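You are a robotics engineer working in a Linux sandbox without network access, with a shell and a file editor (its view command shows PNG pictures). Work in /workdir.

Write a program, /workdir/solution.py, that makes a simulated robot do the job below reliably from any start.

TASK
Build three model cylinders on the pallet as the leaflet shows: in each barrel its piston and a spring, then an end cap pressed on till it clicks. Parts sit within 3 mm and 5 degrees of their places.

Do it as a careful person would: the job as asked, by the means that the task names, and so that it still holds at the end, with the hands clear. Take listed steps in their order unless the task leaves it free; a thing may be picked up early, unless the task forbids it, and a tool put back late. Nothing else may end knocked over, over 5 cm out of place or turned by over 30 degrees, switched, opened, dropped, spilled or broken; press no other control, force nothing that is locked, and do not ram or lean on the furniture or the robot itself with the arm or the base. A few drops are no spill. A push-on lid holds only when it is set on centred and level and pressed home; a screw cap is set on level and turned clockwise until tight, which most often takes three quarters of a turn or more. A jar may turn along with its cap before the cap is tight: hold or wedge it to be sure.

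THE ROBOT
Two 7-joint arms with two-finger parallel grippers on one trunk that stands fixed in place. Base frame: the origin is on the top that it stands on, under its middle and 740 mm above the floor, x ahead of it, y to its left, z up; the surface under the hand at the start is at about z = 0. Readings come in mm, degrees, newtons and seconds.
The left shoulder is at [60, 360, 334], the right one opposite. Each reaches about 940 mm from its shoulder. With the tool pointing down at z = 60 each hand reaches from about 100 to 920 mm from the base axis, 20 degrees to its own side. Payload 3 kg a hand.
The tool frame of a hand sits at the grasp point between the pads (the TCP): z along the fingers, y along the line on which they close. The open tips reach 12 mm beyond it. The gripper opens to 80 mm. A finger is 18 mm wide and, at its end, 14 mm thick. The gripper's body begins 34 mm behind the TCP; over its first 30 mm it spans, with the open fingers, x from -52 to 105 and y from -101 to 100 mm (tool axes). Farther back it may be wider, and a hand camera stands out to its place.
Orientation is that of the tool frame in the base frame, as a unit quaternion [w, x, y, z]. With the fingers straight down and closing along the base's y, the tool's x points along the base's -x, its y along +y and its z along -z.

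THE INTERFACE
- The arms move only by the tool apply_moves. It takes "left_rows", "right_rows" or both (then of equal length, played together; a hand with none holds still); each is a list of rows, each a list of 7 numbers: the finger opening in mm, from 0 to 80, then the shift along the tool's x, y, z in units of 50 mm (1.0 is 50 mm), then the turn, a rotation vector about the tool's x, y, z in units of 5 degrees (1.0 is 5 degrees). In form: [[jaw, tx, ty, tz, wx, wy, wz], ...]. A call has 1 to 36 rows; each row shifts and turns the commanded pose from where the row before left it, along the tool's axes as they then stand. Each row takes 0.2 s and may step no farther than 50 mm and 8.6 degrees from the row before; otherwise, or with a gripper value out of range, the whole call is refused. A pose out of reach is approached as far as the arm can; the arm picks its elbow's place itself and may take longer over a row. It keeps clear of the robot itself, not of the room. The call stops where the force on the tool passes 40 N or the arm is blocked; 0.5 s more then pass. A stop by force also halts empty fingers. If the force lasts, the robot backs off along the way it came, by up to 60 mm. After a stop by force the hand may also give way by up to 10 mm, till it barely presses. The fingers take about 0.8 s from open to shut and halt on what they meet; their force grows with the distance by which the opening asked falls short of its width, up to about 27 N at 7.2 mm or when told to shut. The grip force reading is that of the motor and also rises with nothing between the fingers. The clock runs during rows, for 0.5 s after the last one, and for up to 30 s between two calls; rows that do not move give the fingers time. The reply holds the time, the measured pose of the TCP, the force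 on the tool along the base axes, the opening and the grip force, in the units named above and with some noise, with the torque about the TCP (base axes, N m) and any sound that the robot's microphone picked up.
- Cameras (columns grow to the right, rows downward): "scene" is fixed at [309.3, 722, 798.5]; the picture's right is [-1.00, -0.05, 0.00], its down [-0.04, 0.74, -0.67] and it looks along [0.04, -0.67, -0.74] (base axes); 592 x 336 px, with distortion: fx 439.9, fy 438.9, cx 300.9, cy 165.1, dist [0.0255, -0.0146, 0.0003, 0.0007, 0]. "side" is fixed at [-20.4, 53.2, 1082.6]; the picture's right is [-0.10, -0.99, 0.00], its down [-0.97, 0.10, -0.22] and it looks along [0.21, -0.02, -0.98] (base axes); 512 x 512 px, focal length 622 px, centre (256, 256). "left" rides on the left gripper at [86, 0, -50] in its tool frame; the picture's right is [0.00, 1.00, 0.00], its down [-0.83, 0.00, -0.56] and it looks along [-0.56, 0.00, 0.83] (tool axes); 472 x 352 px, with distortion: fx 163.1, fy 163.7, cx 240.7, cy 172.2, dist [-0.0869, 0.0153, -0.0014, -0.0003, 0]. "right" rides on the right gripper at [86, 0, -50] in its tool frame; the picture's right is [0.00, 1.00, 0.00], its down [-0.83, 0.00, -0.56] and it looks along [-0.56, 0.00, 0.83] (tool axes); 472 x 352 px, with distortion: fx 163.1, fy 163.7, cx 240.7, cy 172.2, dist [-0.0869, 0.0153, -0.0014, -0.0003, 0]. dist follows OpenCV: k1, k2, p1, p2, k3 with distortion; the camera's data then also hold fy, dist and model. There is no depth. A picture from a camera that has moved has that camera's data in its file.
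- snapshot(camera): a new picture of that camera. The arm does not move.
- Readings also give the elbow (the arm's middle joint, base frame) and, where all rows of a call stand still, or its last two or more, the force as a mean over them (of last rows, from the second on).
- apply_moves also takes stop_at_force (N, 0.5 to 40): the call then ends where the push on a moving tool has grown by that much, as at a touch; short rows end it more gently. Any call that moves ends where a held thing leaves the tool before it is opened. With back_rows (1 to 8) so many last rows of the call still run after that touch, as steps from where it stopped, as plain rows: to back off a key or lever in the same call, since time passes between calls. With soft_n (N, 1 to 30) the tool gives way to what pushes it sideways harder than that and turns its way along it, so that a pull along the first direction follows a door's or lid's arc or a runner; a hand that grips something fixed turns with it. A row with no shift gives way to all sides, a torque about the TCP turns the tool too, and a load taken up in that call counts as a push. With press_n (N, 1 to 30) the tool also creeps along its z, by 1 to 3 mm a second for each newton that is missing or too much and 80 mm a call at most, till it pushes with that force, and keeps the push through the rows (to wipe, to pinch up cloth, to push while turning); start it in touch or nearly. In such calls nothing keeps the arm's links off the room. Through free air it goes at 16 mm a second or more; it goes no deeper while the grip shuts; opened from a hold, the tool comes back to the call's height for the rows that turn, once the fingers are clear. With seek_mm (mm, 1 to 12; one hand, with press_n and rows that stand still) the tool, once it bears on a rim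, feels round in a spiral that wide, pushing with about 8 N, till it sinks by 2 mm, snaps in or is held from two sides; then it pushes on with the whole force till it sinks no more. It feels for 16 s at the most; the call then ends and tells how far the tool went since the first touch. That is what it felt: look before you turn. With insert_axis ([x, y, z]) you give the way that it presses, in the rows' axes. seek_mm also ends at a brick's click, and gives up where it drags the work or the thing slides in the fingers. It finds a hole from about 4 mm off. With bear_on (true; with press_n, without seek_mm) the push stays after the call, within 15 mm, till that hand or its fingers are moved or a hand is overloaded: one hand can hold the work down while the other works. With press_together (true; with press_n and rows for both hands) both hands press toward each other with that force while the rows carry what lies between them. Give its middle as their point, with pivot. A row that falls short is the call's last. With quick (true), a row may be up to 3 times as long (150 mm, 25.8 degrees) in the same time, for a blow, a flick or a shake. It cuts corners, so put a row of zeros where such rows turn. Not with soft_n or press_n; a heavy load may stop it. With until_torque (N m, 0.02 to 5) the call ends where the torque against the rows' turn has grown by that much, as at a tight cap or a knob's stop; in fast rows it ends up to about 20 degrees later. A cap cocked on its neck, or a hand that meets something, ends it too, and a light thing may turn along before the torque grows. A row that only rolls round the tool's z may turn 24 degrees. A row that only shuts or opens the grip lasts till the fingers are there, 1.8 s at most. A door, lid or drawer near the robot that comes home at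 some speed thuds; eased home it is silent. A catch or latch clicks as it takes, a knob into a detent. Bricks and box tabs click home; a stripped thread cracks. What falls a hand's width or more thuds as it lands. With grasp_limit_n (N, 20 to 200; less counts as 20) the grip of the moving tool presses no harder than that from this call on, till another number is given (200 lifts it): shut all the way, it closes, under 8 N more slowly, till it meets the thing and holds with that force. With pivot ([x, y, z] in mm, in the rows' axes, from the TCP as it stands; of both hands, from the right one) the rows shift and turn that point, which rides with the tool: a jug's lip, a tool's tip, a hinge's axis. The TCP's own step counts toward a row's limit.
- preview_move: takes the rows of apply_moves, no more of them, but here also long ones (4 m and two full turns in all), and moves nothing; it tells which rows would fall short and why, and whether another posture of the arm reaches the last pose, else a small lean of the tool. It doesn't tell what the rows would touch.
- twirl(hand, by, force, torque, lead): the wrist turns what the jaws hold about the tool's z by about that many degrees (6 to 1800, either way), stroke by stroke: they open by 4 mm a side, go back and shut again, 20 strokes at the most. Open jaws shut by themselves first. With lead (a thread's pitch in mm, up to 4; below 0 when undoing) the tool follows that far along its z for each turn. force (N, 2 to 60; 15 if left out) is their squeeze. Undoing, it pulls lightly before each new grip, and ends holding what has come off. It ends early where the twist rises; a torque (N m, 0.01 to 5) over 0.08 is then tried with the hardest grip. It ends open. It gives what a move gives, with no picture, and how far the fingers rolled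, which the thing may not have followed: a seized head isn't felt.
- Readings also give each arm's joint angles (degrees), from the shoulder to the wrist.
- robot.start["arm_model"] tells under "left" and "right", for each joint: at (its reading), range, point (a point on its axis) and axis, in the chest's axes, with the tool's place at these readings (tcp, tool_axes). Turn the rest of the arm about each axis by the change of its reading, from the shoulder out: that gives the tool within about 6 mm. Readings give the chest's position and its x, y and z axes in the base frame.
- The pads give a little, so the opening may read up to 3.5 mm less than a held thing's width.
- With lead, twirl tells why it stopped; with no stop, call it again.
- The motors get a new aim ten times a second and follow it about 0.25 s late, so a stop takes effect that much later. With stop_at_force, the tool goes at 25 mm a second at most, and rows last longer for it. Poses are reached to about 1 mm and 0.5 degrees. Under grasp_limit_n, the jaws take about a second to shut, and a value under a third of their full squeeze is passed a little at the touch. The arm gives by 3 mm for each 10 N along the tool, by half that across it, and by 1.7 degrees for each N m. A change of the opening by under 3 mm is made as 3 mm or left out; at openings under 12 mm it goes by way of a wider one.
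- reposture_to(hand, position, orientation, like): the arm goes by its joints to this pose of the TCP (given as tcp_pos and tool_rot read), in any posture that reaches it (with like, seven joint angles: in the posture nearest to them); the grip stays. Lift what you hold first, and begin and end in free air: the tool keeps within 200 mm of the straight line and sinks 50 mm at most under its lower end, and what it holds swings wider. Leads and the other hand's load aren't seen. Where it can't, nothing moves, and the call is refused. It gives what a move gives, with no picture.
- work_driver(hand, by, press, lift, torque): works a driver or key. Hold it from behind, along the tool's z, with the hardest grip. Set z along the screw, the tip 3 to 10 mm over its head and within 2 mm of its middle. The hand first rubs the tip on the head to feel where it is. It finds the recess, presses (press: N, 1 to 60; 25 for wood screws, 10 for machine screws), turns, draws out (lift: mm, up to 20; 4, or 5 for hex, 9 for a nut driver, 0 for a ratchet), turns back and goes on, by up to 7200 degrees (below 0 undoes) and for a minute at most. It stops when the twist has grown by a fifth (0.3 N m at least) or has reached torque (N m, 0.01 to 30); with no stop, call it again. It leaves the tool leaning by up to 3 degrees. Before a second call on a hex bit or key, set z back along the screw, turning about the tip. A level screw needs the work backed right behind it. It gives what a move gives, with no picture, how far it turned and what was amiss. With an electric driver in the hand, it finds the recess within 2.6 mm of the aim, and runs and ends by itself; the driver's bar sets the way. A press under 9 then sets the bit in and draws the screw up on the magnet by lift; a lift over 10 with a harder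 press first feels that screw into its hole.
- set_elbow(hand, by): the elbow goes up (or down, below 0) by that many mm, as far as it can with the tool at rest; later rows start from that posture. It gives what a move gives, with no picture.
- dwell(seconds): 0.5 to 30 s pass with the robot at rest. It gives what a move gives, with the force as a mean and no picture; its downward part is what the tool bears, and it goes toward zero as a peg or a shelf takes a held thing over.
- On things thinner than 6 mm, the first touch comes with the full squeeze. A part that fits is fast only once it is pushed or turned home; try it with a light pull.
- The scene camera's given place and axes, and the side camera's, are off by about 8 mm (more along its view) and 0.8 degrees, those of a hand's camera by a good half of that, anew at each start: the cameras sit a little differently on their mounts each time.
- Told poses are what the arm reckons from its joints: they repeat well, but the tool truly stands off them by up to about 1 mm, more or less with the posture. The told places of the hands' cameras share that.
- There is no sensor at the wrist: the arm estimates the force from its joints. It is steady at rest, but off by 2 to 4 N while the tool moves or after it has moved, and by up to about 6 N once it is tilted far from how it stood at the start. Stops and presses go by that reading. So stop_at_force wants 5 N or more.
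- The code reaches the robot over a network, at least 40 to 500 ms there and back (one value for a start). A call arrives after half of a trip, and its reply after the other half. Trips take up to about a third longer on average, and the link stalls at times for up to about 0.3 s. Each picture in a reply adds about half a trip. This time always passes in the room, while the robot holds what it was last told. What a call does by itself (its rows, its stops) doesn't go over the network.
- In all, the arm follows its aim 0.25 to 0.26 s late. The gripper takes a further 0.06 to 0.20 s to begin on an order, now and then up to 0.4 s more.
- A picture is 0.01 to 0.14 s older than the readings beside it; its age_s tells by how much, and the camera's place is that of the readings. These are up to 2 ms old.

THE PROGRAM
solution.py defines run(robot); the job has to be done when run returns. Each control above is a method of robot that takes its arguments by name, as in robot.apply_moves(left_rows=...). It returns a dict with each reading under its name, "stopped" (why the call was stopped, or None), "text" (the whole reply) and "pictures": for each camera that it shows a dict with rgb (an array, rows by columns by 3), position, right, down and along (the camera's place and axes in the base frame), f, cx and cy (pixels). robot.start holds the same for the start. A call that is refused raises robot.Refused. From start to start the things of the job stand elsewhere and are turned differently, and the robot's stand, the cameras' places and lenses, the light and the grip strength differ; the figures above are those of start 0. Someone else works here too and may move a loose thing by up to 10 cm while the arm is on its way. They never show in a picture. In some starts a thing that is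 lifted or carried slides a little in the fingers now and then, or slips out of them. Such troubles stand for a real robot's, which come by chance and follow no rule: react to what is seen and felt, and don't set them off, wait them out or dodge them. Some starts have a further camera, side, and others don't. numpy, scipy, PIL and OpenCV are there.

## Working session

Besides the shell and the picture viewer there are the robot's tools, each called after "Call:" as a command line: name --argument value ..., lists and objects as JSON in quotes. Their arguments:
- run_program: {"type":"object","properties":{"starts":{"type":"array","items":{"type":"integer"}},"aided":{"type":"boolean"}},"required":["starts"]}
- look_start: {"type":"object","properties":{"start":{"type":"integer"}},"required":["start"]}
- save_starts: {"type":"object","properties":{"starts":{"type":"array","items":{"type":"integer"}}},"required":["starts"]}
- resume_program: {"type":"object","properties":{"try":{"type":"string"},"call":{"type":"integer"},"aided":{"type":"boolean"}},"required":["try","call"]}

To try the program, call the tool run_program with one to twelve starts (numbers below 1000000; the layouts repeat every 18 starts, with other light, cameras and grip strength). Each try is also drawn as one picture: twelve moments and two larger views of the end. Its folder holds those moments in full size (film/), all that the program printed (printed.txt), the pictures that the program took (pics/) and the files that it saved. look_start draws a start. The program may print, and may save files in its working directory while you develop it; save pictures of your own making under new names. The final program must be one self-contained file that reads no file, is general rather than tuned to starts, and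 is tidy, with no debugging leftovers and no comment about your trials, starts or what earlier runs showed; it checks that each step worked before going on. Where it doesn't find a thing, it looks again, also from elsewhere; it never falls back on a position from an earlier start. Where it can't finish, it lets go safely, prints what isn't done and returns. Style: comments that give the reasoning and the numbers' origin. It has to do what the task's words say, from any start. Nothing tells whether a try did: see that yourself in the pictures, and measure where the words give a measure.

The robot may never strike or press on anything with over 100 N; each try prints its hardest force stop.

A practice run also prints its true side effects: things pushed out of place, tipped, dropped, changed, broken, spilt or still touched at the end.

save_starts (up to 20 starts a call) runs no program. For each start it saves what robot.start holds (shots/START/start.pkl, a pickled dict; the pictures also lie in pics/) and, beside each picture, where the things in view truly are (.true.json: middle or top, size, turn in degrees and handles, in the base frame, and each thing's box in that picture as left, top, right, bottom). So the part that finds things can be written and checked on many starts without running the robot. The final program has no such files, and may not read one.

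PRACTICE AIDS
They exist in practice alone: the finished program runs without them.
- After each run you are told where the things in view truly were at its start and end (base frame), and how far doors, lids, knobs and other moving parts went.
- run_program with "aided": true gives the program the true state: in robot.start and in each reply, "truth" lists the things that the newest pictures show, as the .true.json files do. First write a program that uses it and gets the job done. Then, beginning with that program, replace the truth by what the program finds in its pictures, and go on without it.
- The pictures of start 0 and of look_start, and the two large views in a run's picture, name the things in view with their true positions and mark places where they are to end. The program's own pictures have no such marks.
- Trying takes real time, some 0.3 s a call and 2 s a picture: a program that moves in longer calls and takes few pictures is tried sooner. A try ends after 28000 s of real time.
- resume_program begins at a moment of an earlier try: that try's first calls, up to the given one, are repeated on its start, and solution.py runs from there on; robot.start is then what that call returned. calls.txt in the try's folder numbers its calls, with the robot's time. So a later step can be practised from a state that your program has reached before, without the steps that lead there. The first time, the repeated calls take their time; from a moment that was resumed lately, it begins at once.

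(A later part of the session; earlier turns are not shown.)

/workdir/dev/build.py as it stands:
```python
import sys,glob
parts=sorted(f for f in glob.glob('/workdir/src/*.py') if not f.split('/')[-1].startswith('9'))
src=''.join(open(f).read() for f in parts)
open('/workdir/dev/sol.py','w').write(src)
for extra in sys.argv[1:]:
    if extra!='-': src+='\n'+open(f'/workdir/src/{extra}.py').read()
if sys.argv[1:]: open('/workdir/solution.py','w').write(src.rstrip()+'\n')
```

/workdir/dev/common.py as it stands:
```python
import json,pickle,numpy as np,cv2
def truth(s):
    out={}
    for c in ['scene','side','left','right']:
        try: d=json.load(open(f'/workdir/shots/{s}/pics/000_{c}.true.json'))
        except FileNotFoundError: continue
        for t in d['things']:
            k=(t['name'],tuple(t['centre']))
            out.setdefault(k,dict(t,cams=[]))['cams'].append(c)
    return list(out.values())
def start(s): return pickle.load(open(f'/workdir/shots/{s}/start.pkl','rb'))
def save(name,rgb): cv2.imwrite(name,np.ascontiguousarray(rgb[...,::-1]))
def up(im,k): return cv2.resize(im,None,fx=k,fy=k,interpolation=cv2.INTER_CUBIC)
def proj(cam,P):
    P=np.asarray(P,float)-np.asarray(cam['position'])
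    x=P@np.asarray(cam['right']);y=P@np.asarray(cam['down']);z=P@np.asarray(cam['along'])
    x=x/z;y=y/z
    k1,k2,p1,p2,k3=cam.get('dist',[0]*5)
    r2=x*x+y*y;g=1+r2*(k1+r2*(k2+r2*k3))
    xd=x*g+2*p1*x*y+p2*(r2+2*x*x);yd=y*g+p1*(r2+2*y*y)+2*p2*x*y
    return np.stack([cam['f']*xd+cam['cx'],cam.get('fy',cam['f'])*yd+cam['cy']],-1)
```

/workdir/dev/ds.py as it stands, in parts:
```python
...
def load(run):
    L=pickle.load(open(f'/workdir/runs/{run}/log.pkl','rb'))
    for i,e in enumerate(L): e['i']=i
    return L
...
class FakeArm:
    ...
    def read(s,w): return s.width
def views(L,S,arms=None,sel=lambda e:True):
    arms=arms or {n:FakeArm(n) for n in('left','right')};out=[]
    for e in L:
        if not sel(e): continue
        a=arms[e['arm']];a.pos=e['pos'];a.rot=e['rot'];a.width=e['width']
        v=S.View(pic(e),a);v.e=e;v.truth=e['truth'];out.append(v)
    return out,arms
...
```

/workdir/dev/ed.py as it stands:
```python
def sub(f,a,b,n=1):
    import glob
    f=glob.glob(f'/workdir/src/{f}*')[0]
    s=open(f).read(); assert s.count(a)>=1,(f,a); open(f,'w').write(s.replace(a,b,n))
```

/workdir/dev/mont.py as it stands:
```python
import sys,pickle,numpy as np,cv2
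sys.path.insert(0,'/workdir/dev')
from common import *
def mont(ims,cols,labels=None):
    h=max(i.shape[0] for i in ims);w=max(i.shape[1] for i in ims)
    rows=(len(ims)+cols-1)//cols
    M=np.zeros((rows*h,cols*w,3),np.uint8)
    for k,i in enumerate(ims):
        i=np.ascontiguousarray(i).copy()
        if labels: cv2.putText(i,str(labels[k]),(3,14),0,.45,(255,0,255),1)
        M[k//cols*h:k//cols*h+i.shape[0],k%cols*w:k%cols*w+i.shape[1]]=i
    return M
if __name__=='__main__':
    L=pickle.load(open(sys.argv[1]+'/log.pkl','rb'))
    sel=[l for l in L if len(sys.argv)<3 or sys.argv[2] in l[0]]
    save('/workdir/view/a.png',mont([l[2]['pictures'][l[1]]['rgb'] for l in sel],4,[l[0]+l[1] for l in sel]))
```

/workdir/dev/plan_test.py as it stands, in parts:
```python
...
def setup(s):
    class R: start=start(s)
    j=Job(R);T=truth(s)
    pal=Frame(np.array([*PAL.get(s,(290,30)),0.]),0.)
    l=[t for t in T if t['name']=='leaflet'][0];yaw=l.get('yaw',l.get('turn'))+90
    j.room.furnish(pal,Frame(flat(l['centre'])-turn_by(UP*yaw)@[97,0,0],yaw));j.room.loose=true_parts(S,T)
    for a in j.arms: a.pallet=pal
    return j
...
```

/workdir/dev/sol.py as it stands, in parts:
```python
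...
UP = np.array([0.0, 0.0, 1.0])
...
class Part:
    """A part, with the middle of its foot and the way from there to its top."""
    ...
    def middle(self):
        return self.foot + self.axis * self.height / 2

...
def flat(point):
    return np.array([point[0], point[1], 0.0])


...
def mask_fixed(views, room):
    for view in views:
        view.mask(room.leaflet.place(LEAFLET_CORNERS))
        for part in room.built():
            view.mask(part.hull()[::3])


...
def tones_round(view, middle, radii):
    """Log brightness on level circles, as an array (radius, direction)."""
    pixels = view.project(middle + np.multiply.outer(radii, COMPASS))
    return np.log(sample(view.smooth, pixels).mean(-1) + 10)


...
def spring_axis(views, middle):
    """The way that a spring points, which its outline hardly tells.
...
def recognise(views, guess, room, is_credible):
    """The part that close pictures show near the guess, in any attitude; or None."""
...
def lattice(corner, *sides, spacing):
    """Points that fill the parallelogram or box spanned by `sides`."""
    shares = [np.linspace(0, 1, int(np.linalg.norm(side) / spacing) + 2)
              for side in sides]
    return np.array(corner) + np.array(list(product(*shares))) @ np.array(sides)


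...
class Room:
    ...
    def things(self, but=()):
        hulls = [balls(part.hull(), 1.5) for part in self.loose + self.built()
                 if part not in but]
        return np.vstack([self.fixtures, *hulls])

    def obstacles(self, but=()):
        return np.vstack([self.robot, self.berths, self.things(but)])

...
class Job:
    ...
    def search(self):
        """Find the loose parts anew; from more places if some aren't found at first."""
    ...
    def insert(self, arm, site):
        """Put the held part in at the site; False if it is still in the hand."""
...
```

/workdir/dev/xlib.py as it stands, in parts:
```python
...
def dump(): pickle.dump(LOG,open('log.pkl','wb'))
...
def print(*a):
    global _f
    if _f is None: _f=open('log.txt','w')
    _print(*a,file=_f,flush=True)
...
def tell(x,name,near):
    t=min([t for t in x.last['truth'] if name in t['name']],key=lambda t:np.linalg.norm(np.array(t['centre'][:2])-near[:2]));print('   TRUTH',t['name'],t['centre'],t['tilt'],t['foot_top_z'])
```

Call:
run_program --starts '[3,17,22,44,53]' --aided true

```text
start 3: the program ran to its end; ended at 376 s after 292 calls; force stops 0; side effects: none; picture: runs/033_start3/film.png
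truly, at the start (base frame, mm): red cylinder barrel middle [303.0, 184.0, 16.0], turned 4.0 degrees; brass rod piston middle [417.0, -13.0, 22.0], turned -179.0 degrees; return spring middle [303.0, 312.0, 9.0], turned -119.0 degrees; black cylinder barrel middle [395.0, -85.0, 16.0], turned 126.0 degrees; nylon rod piston middle [94.0, 50.0, 22.0], turned 42.0 degrees; return spring middle [295.0, 263.0, 9.0], turned 49.0 degrees; silver cylinder barrel middle [269.0, -202.0, 16.0], turned 134.0 degrees; brass rod piston middle [300.0, -140.0, 22.0], turned -51.0 degrees; return spring middle [500.0, -227.0, 9.0], turned -124.0 degrees; cylinder end cap middle [422.0, 203.0, 6.0], turned -79.0 degrees; cylinder end cap middle [463.0, 352.0, 6.0], turned -74.0 degrees; cylinder end cap middle [362.0, -274.0, 6.0], turned -72.0 degrees; leaflet middle [598.0, 93.0, 133.0], turned -85.0 degrees; build pallet middle [290.0, 30.0, 30.0], turned -90.0 degrees
truly, at the end (base frame, mm): red cylinder barrel middle [303.0, 184.0, 16.0], turned 4.0 degrees; brass rod piston middle [417.0, -13.0, 22.0], turned -179.0 degrees; return spring middle [446.0, -409.0, 8.0], turned -4.0 degrees; black cylinder barrel middle [395.0, -85.0, 16.0], turned 126.0 degrees; nylon rod piston middle [94.0, 50.0, 22.0], turned 42.0 degrees; return spring middle [395.0, 503.0, 8.0], turned 84.0 degrees; silver cylinder barrel middle [269.0, -202.0, 16.0], turned 134.0 degrees; brass rod piston middle [300.0, -140.0, 22.0], turned -51.0 degrees; return spring middle [467.0, -222.0, 9.0], turned -124.0 degrees; cylinder end cap middle [422.0, 203.0, 6.0], turned -79.0 degrees; cylinder end cap middle [463.0, 352.0, 6.0], turned -74.0 degrees; cylinder end cap middle [362.0, -274.0, 6.0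], turned -72.0 degrees

start 17: the program ran to its end; ended at 332 s after 220 calls; force stops 0; side effects: none; picture: runs/033_start17/film.png
truly, at the start (base frame, mm): red cylinder barrel middle [389.0, 212.0, 16.0], turned -82.0 degrees; brass rod piston middle [443.0, 225.0, 22.0], turned 9.0 degrees; return spring middle [453.0, 291.0, 9.0], turned -174.0 degrees; black cylinder barrel middle [298.0, -91.0, 16.0], turned -174.0 degrees; nylon rod piston middle [405.0, -181.0, 22.0], turned 110.0 degrees; return spring middle [337.0, 382.0, 9.0], turned 57.0 degrees; silver cylinder barrel middle [359.0, -27.0, 16.0], turned 32.0 degrees; brass rod piston middle [306.0, -151.0, 22.0], turned 54.0 degrees; return spring middle [206.0, 90.0, 9.0], turned 36.0 degrees; cylinder end cap middle [468.0, 450.0, 6.0], turned 42.0 degrees; cylinder end cap middle [283.0, 553.0, 6.0], turned -177.0 degrees; cylinder end cap middle [397.0, -117.0, 6.0], turned 44.0 degrees; leaflet middle [589.0, 160.0, 133.0], turned -89.0 degrees
truly, at the end (base frame, mm): red cylinder barrel middle [389.0, 212.0, 16.0], turned -82.0 degrees; brass rod piston middle [443.0, 225.0, 22.0], turned 9.0 degrees; return spring middle [476.0, -211.0, 8.0], turned 176.0 degrees; black cylinder barrel middle [298.0, -91.0, 16.0], turned -174.0 degrees; nylon rod piston middle [405.0, -181.0, 22.0], turned 110.0 degrees; return spring middle [543.0, -247.0, 8.0], turned -7.0 degrees; silver cylinder barrel middle [359.0, -27.0, 16.0], turned 32.0 degrees; brass rod piston middle [306.0, -151.0, 22.0], turned 54.0 degrees; return spring middle [206.0, 90.0, 9.0], turned 36.0 degrees; cylinder end cap middle [468.0, 450.0, 6.0], turned 42.0 degrees; cylinder end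 cap middle [283.0, 553.0, 6.0], turned -177.0 degrees; cylinder end cap middle [397.0, -117.0, 6.0], turned 44.0 degrees
truly, parts that move: brown spares box inner wall turns from 90 (shut) to 0 (open) degrees: -0 at the start, -0 to -0 on the way, -0 at the end; brown spares box wall top turns from 90 (shut) to 0 (open) degrees: -0 at the start, -0 to -0 on the way, -0 at the end

start 22: the program ran to its end; ended at 278 s after 170 calls; force stops 0; side effects: none; picture: runs/033_start22/film.png
truly, at the start (base frame, mm): red cylinder barrel middle [268.0, 186.0, 16.0], turned -2.0 degrees; brass rod piston middle [414.0, 223.0, 22.0], turned -113.0 degrees; black cylinder barrel middle [365.0, -239.0, 16.0], turned 98.0 degrees; nylon rod piston middle [198.0, -257.0, 22.0], turned -66.0 degrees; return spring middle [208.0, 318.0, 9.0], turned -68.0 degrees; silver cylinder barrel middle [436.0, -274.0, 16.0], turned 70.0 degrees; brass rod piston middle [313.0, -190.0, 22.0], turned 6.0 degrees; return spring middle [369.0, -146.0, 9.0], turned 89.0 degrees; cylinder end cap middle [404.0, 111.0, 6.0], turned 25.0 degrees; cylinder end cap middle [249.0, 479.0, 6.0], turned -117.0 degrees; cylinder end cap middle [412.0, -34.0, 6.0], turned -112.0 degrees; leaflet middle [573.0, 51.0, 133.0], turned -92.0 degrees; build pallet middle [290.0, 30.0, 30.0], turned -90.0 degrees
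truly, at the end (base frame, mm): red cylinder barrel middle [268.0, 186.0, 16.0], turned -2.0 degrees; brass rod piston middle [414.0, 223.0, 22.0], turned -113.0 degrees; return spring middle [210.0, 151.0, 9.0], turned -17.0 degrees; black cylinder barrel middle [365.0, -239.0, 16.0], turned 98.0 degrees; nylon rod piston middle [198.0, -257.0, 22.0], turned -66.0 degrees; return spring middle [512.0, -348.0, 8.0], turned -20.0 degrees; silver cylinder barrel middle [436.0, -274.0, 16.0], turned 70.0 degrees; brass rod piston middle [313.0, -190.0, 22.0], turned 6.0 degrees; return spring middle [369.0, -146.0, 9.0], turned 89.0 degrees; cylinder end cap middle [404.0, 111.0, 6.0], turned 25.0 degrees; cylinder end cap middle [249.0, 479.0, 6.0], turned -117.0 degrees; cylinder end cap middle [412.0, -34.0, 6.0], turned -112.0 degrees

start 44: the program ran to its end; ended at 345 s after 269 calls; force stops 0; side effects: none; picture: runs/033_start44/film.png
truly, at the start (base frame, mm): red cylinder barrel middle [346.0, 238.0, 16.0], turned 64.0 degrees; brass rod piston middle [231.0, 182.0, 22.0], turned -11.0 degrees; return spring middle [283.0, 290.0, 9.0], turned 75.0 degrees; black cylinder barrel middle [169.0, -110.0, 16.0], turned 80.0 degrees; nylon rod piston middle [400.0, -63.0, 22.0], turned 19.0 degrees; return spring middle [419.0, 319.0, 9.0], turned -178.0 degrees; silver cylinder barrel middle [284.0, -323.0, 16.0], turned -93.0 degrees; brass rod piston middle [299.0, -239.0, 22.0], turned -139.0 degrees; return spring middle [294.0, -152.0, 9.0], turned -34.0 degrees; cylinder end cap middle [223.0, 270.0, 6.0], turned -73.0 degrees; cylinder end cap middle [307.0, 428.0, 6.0], turned -150.0 degrees; cylinder end cap middle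 [358.0, -346.0, 6.0], turned -132.0 degrees; leaflet middle [593.0, -20.0, 133.0], turned -105.0 degrees; build pallet middle [290.0, 30.0, 30.0], turned -90.0 degrees
truly, at the end (base frame, mm): red cylinder barrel middle [346.0, 238.0, 16.0], turned 64.0 degrees; brass rod piston middle [231.0, 182.0, 22.0], turned -11.0 degrees; return spring middle [503.0, 280.0, 8.0], turned -14.0 degrees; black cylinder barrel middle [169.0, -110.0, 16.0], turned 80.0 degrees; nylon rod piston middle [400.0, -63.0, 22.0], turned 19.0 degrees; return spring middle [437.0, 419.0, 8.0], turned -5.0 degrees; silver cylinder barrel middle [284.0, -323.0, 16.0], turned -93.0 degrees; brass rod piston middle [299.0, -239.0, 22.0], turned -139.0 degrees; cylinder end cap middle [223.0, 270.0, 6.0], turned -73.0 degrees; cylinder end cap middle [307.0, 428.0, 6.0], turned -150.0 degrees; cylinder end cap middle [358.0, -346.0, 6.0], turned -132.0 degrees; build pallet middle [290.0, 30.0, 30.0], turned -90.0 degrees; leaflet middle [593.0, -20.0, 133.0], turned -105.0 degrees

start 53: the program ran to its end; ended at 293 s after 219 calls; force stops 0; side effects: none; picture: runs/033_start53/film.png
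truly, at the start (base frame, mm): red cylinder barrel middle [389.0, 213.0, 16.0], turned -82.0 degrees; brass rod piston middle [442.0, 225.0, 22.0], turned 9.0 degrees; return spring middle [453.0, 291.0, 9.0], turned -174.0 degrees; black cylinder barrel middle [298.0, -91.0, 16.0], turned -174.0 degrees; nylon rod piston middle [405.0, -181.0, 22.0], turned 110.0 degrees; return spring middle [337.0, 382.0, 9.0], turned 57.0 degrees; silver cylinder barrel middle [359.0, -27.0, 16.0], turned 32.0 degrees; brass rod piston middle [306.0, -151.0, 22.0], turned 54.0 degrees; return spring middle [206.0, 90.0, 9.0], turned 36.0 degrees; cylinder end cap middle [468.0, 451.0, 6.0], turned 42.0 degrees; cylinder end cap middle [283.0, 553.0, 6.0], turned -177.0 degrees; cylinder end cap middle [397.0, -117.0, 6.0], turned 44.0 degrees; leaflet middle [589.0, 161.0, 133.0], turned -89.0 degrees
truly, at the end (base frame, mm): red cylinder barrel middle [389.0, 213.0, 16.0], turned -82.0 degrees; brass rod piston middle [442.0, 225.0, 22.0], turned 9.0 degrees; return spring middle [472.0, -216.0, 8.0], turned 178.0 degrees; black cylinder barrel middle [298.0, -91.0, 16.0], turned -174.0 degrees; nylon rod piston middle [405.0, -181.0, 22.0], turned 110.0 degrees; return spring middle [467.0, -339.0, 8.0], turned 142.0 degrees; silver cylinder barrel middle [359.0, -27.0, 16.0], turned 32.0 degrees; brass rod piston middle [306.0, -151.0, 22.0], turned 54.0 degrees; return spring middle [206.0, 90.0, 9.0], turned 36.0 degrees; cylinder end cap middle [468.0, 451.0, 6.0], turned 42.0 degrees; cylinder end cap middle [283.0, 553.0, 6.0], turned -177.0 degrees; cylinder end cap middle [397.0, -117.0, 6.0], turned 44.0 degrees; sensor pack middle [360.0, -825.0, 10.0],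 turned -82.0 degrees; idler roller middle [270.0, -825.0, 10.0], turned -90.0 degrees
truly, parts that move: brown spares box inner wall turns from 90 (shut) to 0 (open) degrees: -0 at the start, -0 to -0 on the way, -0 at the end
```

```bash
cd /workdir; for d in runs/033_*; do echo == $d; grep -E 'EVENT|STEP (examine)' $d/log.txt | sed 's/stopped in row/STOP/' | cut -c1-200; done
```

```text
== runs/033_start17
[142] EVENT laid [476.0, -211.0, 8.0] 90
[163] STEP examine spring [ 476.  -211.     8.5] [0. 0. 1.] views 39 7 -> [ 477.2 -211.2    8.3] [-0.1  1.   0. ] 0.63 err [ 1.2 -0.2  0.3] tilt 90
[190] EVENT laid [543.0, -247.0, 8.0] 90
[214] STEP examine spring [ 543.  -247.     8.5] [0. 0. 1.] views 52 8 -> [ 541.8 -246.9    8.4] [-1.   0.1  0. ] 0.64 err [-1.2  0.1  0.4] tilt 90
== runs/033_start22
[143] EVENT laid [512.0, -348.0, 8.0] 90
[161] STEP examine spring [ 512.  -348.     8.5] [0. 0. 1.] views 39 6 -> [ 513.  -348.9    8.3] [0.3 1.  0. ] 0.67 err [ 1.  -0.9  0.3] tilt 90
== runs/033_start3
[148] EVENT laid [395.0, 503.0, 8.0] 90
[169] STEP examine spring [395.  503.    8.5] [0. 0. 1.] views 39 7 -> [394.9 502.8   8.4] [-1.   0.1  0. ] 0.73 err [-0.1 -0.2  0.4] tilt 90
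[204] EVENT laid [467.0, -222.0, 9.0] 0
[219] STEP examine spring [ 467.  -222.     8.5] [0. 0. 1.] views 55 5 -> [ 467.2 -222.3    8.5] [0. 0. 1.] 0.93 err [ 0.2 -0.3 -0.5] tilt 0
[259] EVENT laid [446.0, -409.0, 8.0] 90
[280] STEP examine spring [ 446.  -409.     8.5] [0. 0. 1.] views 66 7 -> [ 444.9 -408.2    8.4] [0.1 1.  0. ] 0.69 err [-1.1  0.8  0.4] tilt 90
== runs/033_start44
[143] EVENT laid [535.0, -316.0, 8.0] 90
[161] STEP examine spring [ 535.  -316.     8.5] [0. 0. 1.] views 39 6 -> [ 536.  -316.3    8.4] [-0.5  0.9  0. ] 0.67 err [ 1.  -0.3  0.4] tilt 90
[188] EVENT laid [437.0, 419.0, 8.0] 90
[209] STEP examine spring [437.  419.    8.5] [0. 0. 1.] views 50 7 -> [436.7 418.4   8.4] [-0.  1.  0.] 0.71 err [-0.3 -0.6  0.4] tilt 90
[242] EVENT laid [503.0, 280.0, 8.0] 90
[260] STEP examine spring [503.  280.    8.5] [0. 0. 1.] views 65 6 -> [502.  279.4   8.4] [0.2 1.  0. ] 0.68 err [-1.  -0.6  0.4] tilt 90
== runs/033_start53
[142] EVENT laid [472.0, -216.0, 8.0] 90
[163] STEP examine spring [ 472.  -216.     8.5] [0. 0. 1.] views 39 7 -> [ 472.2 -216.1    8.3] [-0.1  1.   0. ] 0.62 err [ 0.2 -0.1  0.3] tilt 90
[189] EVENT laid [467.0, -339.0, 8.0] 90
[210] STEP examine spring [ 467.  -339.     8.5] [0. 0. 1.] views 52 7 -> [ 466.6 -339.     8.4] [0.6 0.8 0. ] 0.72 err [-0.4 -0.   0.4] tilt 90
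```

```bash
cd /workdir/dev && python3 - <<'E'
from ds import *
import glob,re
D=pickle.load(open('spr3.pkl','rb'));D=[d for d in D if not d[0].startswith('033')]
for d in sorted(glob.glob('/workdir/runs/033*/log.txt')):
    run=d.split('/')[-2];txt=open(d).read();L=load(run)
    for c,i,n in re.findall(r'STEP examine spring (\[.*?\]) \[.*?\] views (\d+) (\d+)',txt):
        c=np.array(c.strip('[]').split(),float);es=L[int(i):int(i)+int(n)]
        T=[t for e in es for t in e['truth'] or [] if 'spring' in t['name'] and np.linalg.norm(c-t['centre'])<12][0]
        bs=[e for e in L if e['tag']=='back' and np.linalg.norm(e['part'][1]-c)<3]
        for nm,q in(('',es),('b',bs),('b2',bs[:2])):
            if q: D.append((run+nm,int(i),np.array(T['centre'],float),T['tilt'],[{k:e[k] for k in('arm','pic','pos','rot','width','fix','i')}|{'truth':None} for e in q]))
pickle.dump(D,open('spr3.pkl','wb'))
E
sed -i 's/\[:30\]/[:40]/' t_sp7.py; python3 t_sp7.py
```

```text
90 033_start53b2 39 2 0.54 0.87 -0.13 0.23 0.17 0.25 0.09
90 033_start53b 39 3 0.65 0.93 -0.17 0.23 0.17 0.21 0.02
90 033_start22b2 39 2 0.58 0.84 -0.22 0.26 0.19 0.25 -0.06
90 033_start3 39 7 0.43 0.67 0.06 0.18 0.15 0.24 0.23
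90 033_start3b2 66 2 0.59 0.82 -0.05 0.17 0.1 0.14 0.05
90 033_start17b2 39 2 0.59 0.81 -0.11 0.25 0.19 0.23 0.05
90 033_start3b 39 6 0.55 0.77 -0.02 0.14 0.12 0.19 0.13
90 033_start53 52 7 0.48 0.69 -0.12 0.26 0.18 0.26 -0.05
90 033_start53b 52 3 0.6 0.82 -0.24 0.25 0.23 0.26 -0.12
90 033_start22b 39 3 0.72 0.92 -0.24 0.25 0.17 0.21 -0.08
90 033_start3b 66 4 0.64 0.84 -0.02 0.12 0.1 0.14 0.07
90 019_start21 110 5 0.53 0.72 0.08 0.16 0.1 0.24 0.12
90 033_start44b2 50 2 0.58 0.77 -0.2 0.29 0.22 0.24 -0.05
90 033_start53 39 7 0.45 0.64 -0.11 0.24 0.19 0.27 0.0
90 033_start3b2 39 2 0.54 0.72 0.01 0.17 0.12 0.19 0.18
90 023_start53 340 6 0.57 0.74 -0.01 0.14 0.13 0.22 0.03
90 033_start17b 39 3 0.67 0.84 -0.18 0.25 0.13 0.19 -0.01
90 033_start44b 39 2 0.62 0.78 -0.23 0.28 0.2 0.2 -0.13
90 033_start44b2 39 2 0.62 0.78 -0.23 0.28 0.2 0.2 -0.13
90 033_start3 66 7 0.52 0.68 -0.06 0.19 0.14 0.15 0.05
90 033_start17b 52 2 0.67 0.82 -0.26 0.25 0.18 0.23 -0.13
90 033_start17b2 52 2 0.67 0.82 -0.26 0.25 0.18 0.23 -0.13
90 033_start22 39 6 0.49 0.64 -0.27 0.27 0.16 0.27 -0.12
90 033_start53b2 52 2 0.58 0.71 -0.21 0.26 0.24 0.25 -0.05
90 033_start44b 50 5 0.58 0.71 -0.15 0.2 0.12 0.21 0.02
90 033_start17 39 7 0.53 0.66 -0.12 0.14 0.12 0.19 -0.08
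90 033_start44 39 6 0.65 0.78 -0.18 0.16 0.08 0.18 -0.03
90 033_start17 52 8 0.6 0.72 -0.12 0.18 0.13 0.21 -0.09
90 033_start44 50 7 0.59 0.7 -0.11 0.21 0.17 0.22 -0.03
90 033_start44b 65 3 0.7 0.79 -0.19 0.28 0.16 0.22 0.03
90 033_start44 65 6 0.56 0.64 0.04 0.17 0.17 0.21 0.08
90 033_start44b2 65 2 0.72 0.79 -0.2 0.3 0.23 0.23 -0.0
0 032_start1 205 3 0.5 0.43 0.05 0.06 0.03 0.12 0.34
0 032_start3 141 4 0.32 0.18 0.3 0.04 0.02 0.09 0.58
0 032_start3 137 3 0.42 0.25 0.58 0.16 0.04 0.08 0.9
0 032_start1 166 2 0.66 0.47 0.19 0.3 0.13 0.16 0.51
0 032_start1 108 2 0.68 0.49 0.18 0.34 0.17 0.17 0.57
0 032_start3 159 5 0.45 0.26 0.7 0.27 0.08 0.13 0.88
0 032_start1 184 2 0.67 0.47 0.19 0.35 0.16 0.18 0.49
0 032_start1 90 2 0.7 0.5 0.1 0.35 0.16 0.16 0.49
[[0.32 0.18 0.05 0.02 0.01 0.01 0.17]
 [0.53 0.3  0.1  0.02 0.01 0.02 0.36]
 [0.86 0.44 0.43 0.06 0.03 0.06 0.6 ]
 [1.11 0.64 1.01 0.32 0.13 0.16 1.17]
 [1.16 0.68 1.19 0.35 0.17 0.18 1.53]]
```

```bash
cd /workdir && cat > /tmp/e.py <<'E'
import sys;sys.path.insert(0,'dev')
from ed import sub
sub('20','''def spring_axis(views, middle):
    """The way that a spring points, which its outline hardly tells.

    Standing, it shows a brighter coil round an even bore. Lying, it is striped.
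    """
    tones = np.array([tones_round(view, middle, [1.0, 2.5, 4.0, 7.7]) for view in views])
    coil, stripes = np.median(tones[:, 3] - tones[:, 1]), tones[:, :3].std((1, 2)).min()
    if coil > 2 * stripes:      # which holds or fails by 0.1 or more, in any light
        return UP
''','''def spring_axis(views, middle):
    """The way that a lying spring points. Its outline is square, so its stripes have to tell."""
''')
sub('20','''        axis = spring_axis(views, part.middle)
''','''        axis = UP if abs(axis[2]) > 0.7 else spring_axis(views, part.middle)
''')
sub('20','''    mask_fixed(views, room)
    merit, part = best_among''','''    views = [view for view in views if not is_behind(room.robot, guess, view.eye)] or views
    mask_fixed(views, room)
    merit, part = best_among''')
sub('40','''        others = np.vstack([self.robot, self.things(but=[part])])
        ray = lattice(eye, part.middle - eye, spacing=3)
        return (cdist(others[:, :3], ray) - others[:, 3:]).min() < 2
''','''        return is_behind(np.vstack([self.robot, self.things(but=[part])]), part, eye)
''')
sub('40','''        """Whether something stands between the eye and the part's middle."""
''','')
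sub('40','''class Room:
''','''def is_behind(obstacles, part, eye):
    """Whether an obstacle stands between the eye and the part's middle."""
    ray = lattice(eye, part.middle - eye, spacing=3)
    return (cdist(obstacles[:, :3], ray) - obstacles[:, 3:]).min() < 2


class Room:
''')
E
python3 /tmp/e.py; python3 dev/build.py; cd dev; cat > t_sp8.py <<'E'
from plan_test import *
D=pickle.load(open('spr3.pkl','rb'));J={}
for r,idx in (('019_start21',range(110,115)),):
    L=load(r); es=[L[i] for i in idx]
    D.append((r,idx[0],np.array([t['centre'] for t in es[0]['truth'] if 'spring' in t['name'] and t['tilt']==90][0],float),90,es))
import re
res=Counter()
for run,i,c,tilt,es in D[int(sys.argv[1])::2]:
    s=int(re.findall(r'start(\d+)',run)[0])%18
    if s not in J: J[s]=setup(s);J[s].room.loose=[]
    V=[]
    for e in es:
        (v,),arms=views([e],S); v.arm.lens_fix=e['fix'];V.append(v)
    g=Part('spring',flat(c)+[2,-2,0]);p=recognise(V,g,J[s].room,bool)
    ok=p is not None and p.lying==(tilt==90) and np.linalg.norm(p.middle-c)<3;res[tilt,ok]+=1
    if not ok: print(run,i,tilt,c,p and (p.middle,p.axis))
print(res)
E
python3 t_sp8.py 0 & python3 t_sp8.py 1; wait
```

```text
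032_start3 141 0 [ 54. -18.   9.] None
Counter({(0, np.True_): 34, (90, np.True_): 15, (0, False): 1})
032_start3 137 0 [ 54. -18.   9.] None
Counter({(0, np.True_): 33, (90, np.True_): 17, (0, False): 1})
```

```bash
cd /workdir && head -3 runs/028_start78/calls.txt; python3 - <<'E'
import glob,json
L=[l.split() for l in open('runs/028_start78/calls.txt') if l[0].isdigit()]
P={}
for f in glob.glob('runs/028_start78/pics/*.json'):
    P[int(f.split('/')[-1].split('_')[0])]=(f.split('_')[-1][0],[int(x) for x in json.load(open(f))['position']])
print(len(L),sum(l[3]!='preview_move' for l in L),max(P))
t=0;out=[]
for l in L:
    n=int(l[0]);dt=float(l[1])-t;t=float(l[1])
    if n>400: out.append(f"{n}{l[3][0]}{dt:.1f}")
print(' '.join(out))
print([(k,*P[k]) for k in sorted(P) if k>430])
E
grep -B1 -A8 "w 3[0-9].*snap" runs/032_start10/log.txt | cut -c1-140 | head -40
```

```text
1 1.2 s apply_moves
2 2.4 s apply_moves
3 2.4 s preview_move
619 427 667
401p0.2 402a2.9 403s0.1 404p0.1 405a3.0 406s0.0 407a31.0 408p0.1 409a3.8 410p0.0 411a3.0 412s0.1 413p0.1 414a1.1 415s0.1 416p0.1 417a3.0 418s0.1 419p0.1 420a3.7 421s0.1 422p0.1 423a2.2 424s0.1 425p0.1 426a3.0 427s0.0 428p0.2 429a2.9 430s0.1 431p0.1 432a3.0 433s0.0 434p0.1 435a3.8 436a2.5 437a2.5 438p0.1 439a3.0 440s0.1 441p0.1 442a1.3 443s0.0 444p0.2 445a3.0 446s0.0 447p0.1 448a3.8 449s0.1 450p0.1 451a2.2 452s0.0 453p0.1 454a3.0 455s0.1 456p0.1 457a3.0 458s0.0 459p0.2 460a2.9 461s0.1 462p30.0 463p0.2 464a3.9 465s0.1 466p0.2 467a1.5 468s0.1 469a2.0 470s0.1 471a1.2 472a1.2 473p0.2 474p0.1 475a3.1 476s0.1 477p0.2 478a1.3 479s0.1 480a1.3 481a1.4 482a1.6 483a1.5 484a3.3 485a1.0 486a1.2 487p0.0 488a1.2 489s0.1 490p0.9 491a4.5 492a2.4 493a2.4 494p0.1 495p0.1 496a5.5 497s0.1 498p0.1 499a1.6 500s0.1 501a2.0 502s0.1 503a1.3 504a1.1 505p0.1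 506p0.1 507a1.2 508s0.0 509p0.2 510a1.3 511s0.1 512a1.3 513a1.2 514a1.4 515a3.1 516a1.0 517a1.4 518p0.0 519a1.2 520s0.1 521p0.8 522p0.0 523a3.4 524s0.0 525p0.2 526a1.5 527s0.1 528a1.8 529s0.1 530a1.5 531a1.2 532p0.1 533p0.1 534a3.2 535s0.1 536p0.2 537a1.3 538s0.1 539a1.2 540a1.5 541a1.4 542a2.9 543a1.0 544a1.1 545p0.1 546a1.4 547s0.0 548p0.2 549p0.1 550a0.8 551s0.1 552p0.1 553a1.7 554a1.2 555a2.1 556a0.7 557a1.0 558a1.4 559s1.2 560p0.0 561a1.2 562s0.1 563p0.6 564p0.7 565a4.2 566s0.0 567p0.1 568a2.8 569s0.2 570a1.8 571s0.1 572a1.7 573a1.2 574p0.1 575p0.1 576a4.4 577s0.1 578p0.1 579a1.3 580s0.1 581a1.3 582a2.7 583a1.0 584a1.1 585p0.1 586a1.2 587s0.1 588p0.1 589p0.1 590a0.9 591s0.1 592p0.2 593a1.3 594a1.4 595a1.3 596a1.2 597a1.5 598a1.8 599a1.5 600a1.0 601a1.3 602p0.1 603a1.9 604s0.1 605p0.1 606a2.2 607a1.4 608a1.4 609a1.3 610a1.4 611a1.2 612a1.0 613a1.3 614p0.1 615a2.1 616s0.1 617p0.1 618a5.4 619a2.3
[(433, 'l', [291, 439, 291]), (436, 'l', [259, 519, 289]), (439, 'l', [258, 229, 289]), (442, 'l', [385, 220, 290]), (445, 'l', [384, 19, 289]), (448, 'l', [220, 49, 290]), (451, 'l', [229, 59, 290]), (458, 'l', [384, 419, 289]), (461, 'l', [289, 439, 290]), (464, 'l', [260, 520, 291]), (467, 'l', [257, 229, 289]), (470, 'l', [384, 220, 289]), (473, 'l', [385, 19, 289]), (476, 'l', [219, 49, 289]), (479, 'l', [230, 59, 290]), (487, 'r', [384, -420, 291]), (490, 'r', [290, -439, 291]), (493, 'r', [260, -519, 291]), (496, 'r', [261, -229, 291]), (499, 'r', [385, -219, 291]), (502, 'r', [384, -20, 292]), (505, 'r', [220, -49, 291]), (508, 'r', [229, -59, 291]), (513, 'r', [286, 296, 126]), (516, 'r', [234, 231, 87]), (518, 'r', [232, 231, 67]), (524, 'r', [213, 33, 202]), (527, 'r', [148, -29, 172]), (537, 'r', [211, 33, 166]), (546, 'l', [236, -207, 124]), (549, 'l', [177, -138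, 86]), (551, 'l', [178, -140, 67]), (557, 'l', [210, -74, 200]), (560, 'l', [146, -13, 173]), (569, 'l', [209, -74, 166]), (573, 'l', [353, -243, 125]), (576, 'l', [287, -190, 82]), (578, 'l', [287, -189, 64]), (584, 'l', [210, 31, 200]), (587, 'l', [148, 92, 170]), (597, 'l', [209, 31, 164]), (601, 'l', [210, 31, 165]), (612, 'l', [209, 32, 164]), (616, 'l', [404, 322, 240]), (619, 'l', [318, 334, 80]), (621, 'l', [318, 336, 64]), (627, 'l', [210, -72, 201]), (630, 'l', [133, -31, 169]), (637, 'l', [209, -74, 165]), (641, 'l', [207, -74, 165]), (655, 'l', [207, -75, 165]), (667, 'l', [207, -73, 165])]
[1439]    apply r 1 [262.1, 82.3, 96.8] F [-0.5, -1.0, -2.2] w 34.3 q [68, 15, -2, 140, 0, 24, 19] t 2055.1  
[1440]    apply r 6 [262.3, 82.3, 95.3] F [-0.7, -2.0, 17.6] w 34.3 q [68, 15, -2, 140, 1, 23, 19] t 2057.0  ['heard: snap']
[1441]    apply r 5 [262.4, 82.3, 95.7] F [2.2, -1.2, -0.5] w 34.3 q [68, 15, -2, 140, 0, 24, 19] t 2058.7  
[1442]    apply r 1 [262.4, 82.3, 95.7] F [2.5, -1.1, -1.1] w 46.5 q [68, 15, -2, 140, 0, 24, 19] t 2059.7  
[1443]    apply r 4 [262.8, 81.7, 155.2] F [2.2, -1.6, -0.3] w 46.5 q [67, 6, -2, 140, 0, 33, 20] t 2061.2  
[1445]    apply r 3 [323.6, 144.8, 114.7] F [3.0, -2.9, -0.3] w 46.5 q [66, 22, -4, 123, 3, 33, 15] t 2062.8  
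[1446]    look 341 sight_cap
[1446]   sight cap [263.   82.4  76.5] moved [ 0.3 -0.7 -0. ] err [ 1.  -0.6 -0.5] tilt 0
[1446] STEP cap off [0.78, -0.25] true [('rel', [1.0, 0.0]), ('ton', [1.0, 0.0]), ('ing', [1.0, 0.0]), ('cap', [1.0, 0.0])]
[1448]    apply r 4 [262.1, 81.9, 97.5] F [0.4, -1.3, -1.2] w 46.5 q [68, 15, -3, 140, 1, 24, 18] t 2064.8  
--
[1494]    apply r 1 [262.2, -23.8, 97.2] F [3.4, -1.4, -0.1] w 35.0 q [67, 4, -7, 157, 2, 18, 27] t 2114.0  
[1495]    apply r 6 [262.3, -23.8, 94.8] F [2.9, -1.8, 23.3] w 35.0 q [67, 4, -7, 157, 2, 17, 27] t 2115.8  ['heard: snap']
[1496]    apply r 5 [262.6, -23.4, 95.1] F [0.8, -2.6, 4.4] w 35.0 q [67, 4, -7, 157, 2, 17, 27] t 2117.4  
[1497]    apply r 1 [262.7, -23.2, 93.9] F [-0.5, -3.3, 0.1] w 45.8 q [67, 5, -7, 157, 2, 17, 27] t 2118.5  
[1498]    apply r 3 [262.6, -24.5, 154.4] F [0.9, -2.6, -1.2] w 45.8 q [66, -6, -7, 157, -1, 28, 30] t 2119.8  
[1500]    apply r 3 [336.5, 19.9, 114.6] F [0.3, -1.6, 0.7] w 45.8 q [62, 10, -8, 143, 3, 26, 21] t 2121.3  
[1501]    look 350 sight_cap
[1501]   sight cap [262.9 -24.   76.5] moved [ 0.8  0.3 -0. ] err [ 0.9 -1.  -0.5] tilt 0
[1501] STEP cap off [0.72, -0.46] true [('rel', [1.0, 0.0]), ('ton', [1.0, -1.0]), ('ing', [0.0, 0.0]), ('cap', [1.0, 0.0])]
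[1503]    apply r 4 [262.6, -23.2, 96.8] F [2.1, -3.2, 0.6] w 45.8 q [65, 4, -6, 157, 1, 18, 27] t 2123.2  
--
[1564]    apply r 1 [320.6, -23.9, 96.3] F [2.2, -1.8, -1.1] w 35.3 q [81, 9, -27, 151, 11, 20, 14] t 2193.3  
[1565]    apply r 6 [321.0, -23.4, 95.0] F [2.3, -1.1, 19.8] w 35.3 q [81, 9, -26, 151, 12, 19, 13] t 2195.1  ['heard: snap']
[1566]    apply r 5 [321.1, -23.2, 95.2] F [1.2, -1.5, -0.3] w 35.3 q [81, 9, -26, 151, 11, 20, 13] t 2196.8  
[1567]    apply r 1 [321.1, -23.2, 95.2] F [1.2, -1.4, -0.5] w 46.2 q [81, 9, -26, 151, 11, 20, 13] t 2197.9  
[1568]    apply r 4 [320.8, -23.6, 155.7] F [1.8, -2.3, -0.1] w 46.2 q [81, -2, -29, 151, -2, 30, 23] t 2199.3  
[1570]    apply r 3 [393.5, 19.1, 114.4] F [0.8, -2.4, -0.9] w 46.2 q [76, 16, -25, 136, 14, 29, 8] t 2201.5  
[1571]    look 360 sight_cap
[1571]   sight cap [320.  -24.7  76.5] moved [ 0.6 -0.3 -0. ] err [ 1.  -0.7 -0.5] tilt 0
[1571] STEP cap off [-0.36, -0.87] true [('rel', [0.0, -1.0]), ('ton', [0.0, -1.0]), ('ing', [-1.0, -1.0]), ('cap', [0.0, -1.0])]
[1573]    apply r 4 [321.8, -24.0, 97.9] F [0.7, -2.0, -1.1] w 46.2 q [83, 9, -28, 151, 12, 21, 12] t 2203.4  
```

```bash
cd /workdir && grep -h "heard: snap" runs/02[3-7]*/log.txt runs/032*/log.txt | python3 -c "
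import sys,re,numpy as np
F=[]
for l in sys.stdin:
    m=re.search(r'apply (\w) (\d+) (\[.*?\]) F (\[.*?\]) w (\S+) q (\[.*?\])',l)
    F.append((eval(m[4])[2],m[1],m[2],m[3],m[4],m[6],'STOP' in l or 'stopped' in l))
F.sort(reverse=True);print(len(F),np.percentile([f[0] for f in F],[0,5,50,95,100]))
for f in F[:8]: print(f)
"; grep -h "EVENT.*force on the tool" runs/02[0-9]*/log.txt runs/03*/log.txt | cut -c1-150 | head; sed -n 550,562p runs/028_start78/calls.txt
```

```text
[708] EVENT stopped in row 5 (left hand): the force on the tool passed its limit at 40 N (the readings ['heard: snap']
[571] EVENT stopped in row 6 (right hand): the force on the tool passed its limit at 42 N (the reading []
550 841.6 s apply_moves
551 841.7 s snapshot
552 841.8 s preview_move
553 843.5 s apply_moves
554 844.7 s apply_moves
555 846.8 s apply_moves
556 847.5 s apply_moves
557 848.5 s apply_moves
558 849.9 s apply_moves
559 851.1 s set_elbow
560 851.1 s preview_move
561 852.3 s apply_moves
562 852.4 s snapshotTraceback (most recent call last):
  File "<string>", line 6, in <module>
    F.append((eval(m[4])[2],m[1],m[2],m[3],m[4],m[6],'STOP' in l or 'stopped' in l))
                   ~^^^
TypeError: 'NoneType' object is not subscriptable
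```

```bash
cd /workdir && grep -H "heard: snap" runs/02[3-7]*/log.txt runs/032*/log.txt | python3 -c "
import sys,re,numpy as np
F=[]
for l in sys.stdin:
    m=re.search(r'apply (\w) (\d+) (\[.*?\]) F (\[.*?\]) w (\S+) q (\[.*?\])',l)
    if m: F.append((eval(m[4])[2],l[5:18],m[1],m[2],m[3],m[4],m[6],'stopped' in l))
F.sort(reverse=True);print(len(F),np.percentile([f[0] for f in F],[0,5,50,95,100]))
for f in F[:6]+[f for f in F if f[-1]]: print(f)
"; grep -H -B6 -A5 "EVENT.*force on the tool" runs/02[0-9]*/log.txt runs/03*/log.txt | cut -c6-200
```

```text
85 [-1.7   0.42 19.8  25.6  35.3 ]
(35.3, '026_start60/l', 'l', '6', '[210.7, 31.8, 94.7]', '[0.2, 5.0, 35.3]', '[22, 1, 41, 163, -4, 14, 23]', False)
(31.0, '026_start57/l', 'l', '6', '[261.2, 82.8, 94.5]', '[-2.7, 8.2, 31.0]', '[24, -1, 30, 166, 2, 14, 7]', False)
(27.6, '032_start3/lo', 'l', '6', '[262.0, 81.8, 94.5]', '[-2.8, 2.3, 27.6]', '[19, -1, 35, 166, 3, 13, 6]', False)
(26.0, '032_start8/lo', 'l', '6', '[261.0, 82.4, 95.8]', '[-2.2, 1.5, 26.0]', '[35, -1, 19, 166, 3, 14, 6]', False)
(25.8, '027_start62/l', 'l', '6', '[260.4, 83.0, 94.6]', '[-3.1, 2.3, 25.8]', '[25, -1, 29, 166, 1, 14, 8]', False)
(24.8, '026_start58/l', 'l', '6', '[260.3, 83.2, 94.9]', '[0.8, 3.6, 24.8]', '[38, -1, 15, 166, 1, 13, 8]', False)
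(5.7, '023_start43/l', 'l', '6', '[263.3, 82.9, 95.0]', '[-2.0, 0.4, 5.7]', '[2, -1, 53, 166, 5, 15, 5]', True)
(4.7, '023_start47/l', 'l', '6', '[318.9, 76.0, 95.0]', '[1.0, 0.7, 4.7]', '[148, -16, -109, 156, -43, 23, 48]', True)
(4.3, '026_start59/l', 'l', '6', '[262.5, 83.0, 94.8]', '[-0.3, 1.9, 4.3]', '[10, -1, 44, 166, 4, 14, 5]', True)
(3.3, '026_start61/l', 'l', '6', '[260.8, 82.3, 95.2]', '[-0.9, -3.2, 3.3]', '[19, -1, 35, 166, 3, 14, 6]', True)
023_start43/log.txt-[703]    apply l 4 [262.2, 84.9, 97.2] F [-1.0, -0.9, 0.8] w 45.8 q [3, -2, 52, 166, 7, 15, 3] t 1055.0  
023_start43/log.txt-[704]    apply l 3 [262.4, 83.8, 96.2] F [-0.3, 0.3, -0.3] w 45.8 q [3, -2, 52, 166, 6, 15, 4] t 1056.5  
023_start43/log.txt-[705]    apply l 4 [262.5, 84.7, 97.8] F [-1.7, -0.6, 0.3] w 45.8 q [3, -3, 52, 166, 8, 15, 3] t 1058.1  
023_start43/log.txt-[706]    apply l 3 [262.5, 84.3, 96.9] F [-2.2, -1.4, -0.1] w 45.8 q [3, -2, 52, 166, 7, 15, 3] t 1059.5  
023_start43/log.txt-[707]    apply l 1 [262.4, 84.2, 96.8] F [-2.4, -1.5, 0.0] w 34.5 q [3, -2, 52, 166, 7, 15, 3] t 1060.8  
023_start43/log.txt-[708]    apply l 6 [263.3, 82.9, 95.0] F [-2.0, 0.4, 5.7] w 34.5 q [2, -1, 53, 166, 5, 15, 5] t 1062.7 stopped in row 5 (left hand): the force on the tool passed its limit at 
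023_start43/log.txt:[708] EVENT stopped in row 5 (left hand): the force on the tool passed its limit at 40 N (the readings ['heard: snap']
023_start43/log.txt-[709]    apply l 1 [263.3, 82.9, 95.0] F [-1.8, 0.4, 5.4] w 34.5 q [2, -1, 53, 166, 5, 15, 5] t 1063.7  
023_start43/log.txt-[710]    apply l 1 [263.3, 82.9, 95.0] F [-0.7, 0.5, 0.3] w 46.4 q [2, -1, 53, 166, 4, 15, 5] t 1065.3  
023_start43/log.txt-[711]    apply l 3 [263.2, 82.8, 154.4] F [-0.4, 0.2, -1.4] w 46.4 q [14, -19, 46, 165, 26, 31, -9] t 1066.6  
023_start43/log.txt-[711] STEP clicked
023_start43/log.txt-[712]    set_e l 0 [263.3, 82.6, 154.4] F [-0.7, 0.2, -0.7] w 46.4 q [24, -16, 34, 165, 18, 29, -4] t 1068.7  

024_start49/log.txt-[565]    look 135 shows
024_start49/log.txt-[565] STEP seated cap 1.31 err [-0.8 -0.4 -1.5] tilt 0
024_start49/log.txt-[568]    apply r 4 [261.6, -73.9, 96.9] F [-2.0, 1.7, 1.1] w 46.5 q [9, -1, 46, 165, 2, 15, 23] t 873.7  
024_start49/log.txt-[569]    apply r 4 [261.0, -73.5, 97.1] F [-1.3, 0.5, 1.1] w 46.5 q [9, -1, 46, 165, 3, 15, 22] t 875.4  
024_start49/log.txt-[570]    apply r 1 [260.9, -73.5, 97.0] F [-1.5, 0.4, 1.1] w 35.0 q [9, -1, 46, 165, 3, 15, 22] t 877.2  
024_start49/log.txt-[571]    apply r 6 [261.4, -73.0, 96.1] F [-3.3, 1.0, 7.6] w 35.2 q [8, 0, 47, 165, 1, 15, 24] t 879.3 stopped in row 6 (right hand): the force on the tool passed its limit at
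024_start49/log.txt:[571] EVENT stopped in row 6 (right hand): the force on the tool passed its limit at 42 N (the reading []
024_start49/log.txt-[572]    apply r 1 [261.4, -72.9, 96.1] F [-3.3, 0.9, 7.4] w 35.2 q [8, 0, 47, 165, 1, 15, 24] t 880.4  
024_start49/log.txt-[573]    apply r 1 [261.4, -73.1, 96.0] F [-0.7, 1.3, 1.3] w 46.2 q [8, 0, 47, 165, 1, 15, 24] t 882.0  
024_start49/log.txt-[574]    apply r 3 [260.4, -72.7, 156.0] F [-0.5, 0.8, -0.2] w 46.2 q [18, -17, 42, 164, 23, 30, 8] t 883.5  
024_start49/log.txt-[574] STEP clicked
024_start49/log.txt-[576]    apply r 16 [440.1, -360.6, 370.0] F [-2.2, 0.2, -0.1] w 46.2 q [-11, -31, 9, 143, 5, 68, -5] t 889.2  
```

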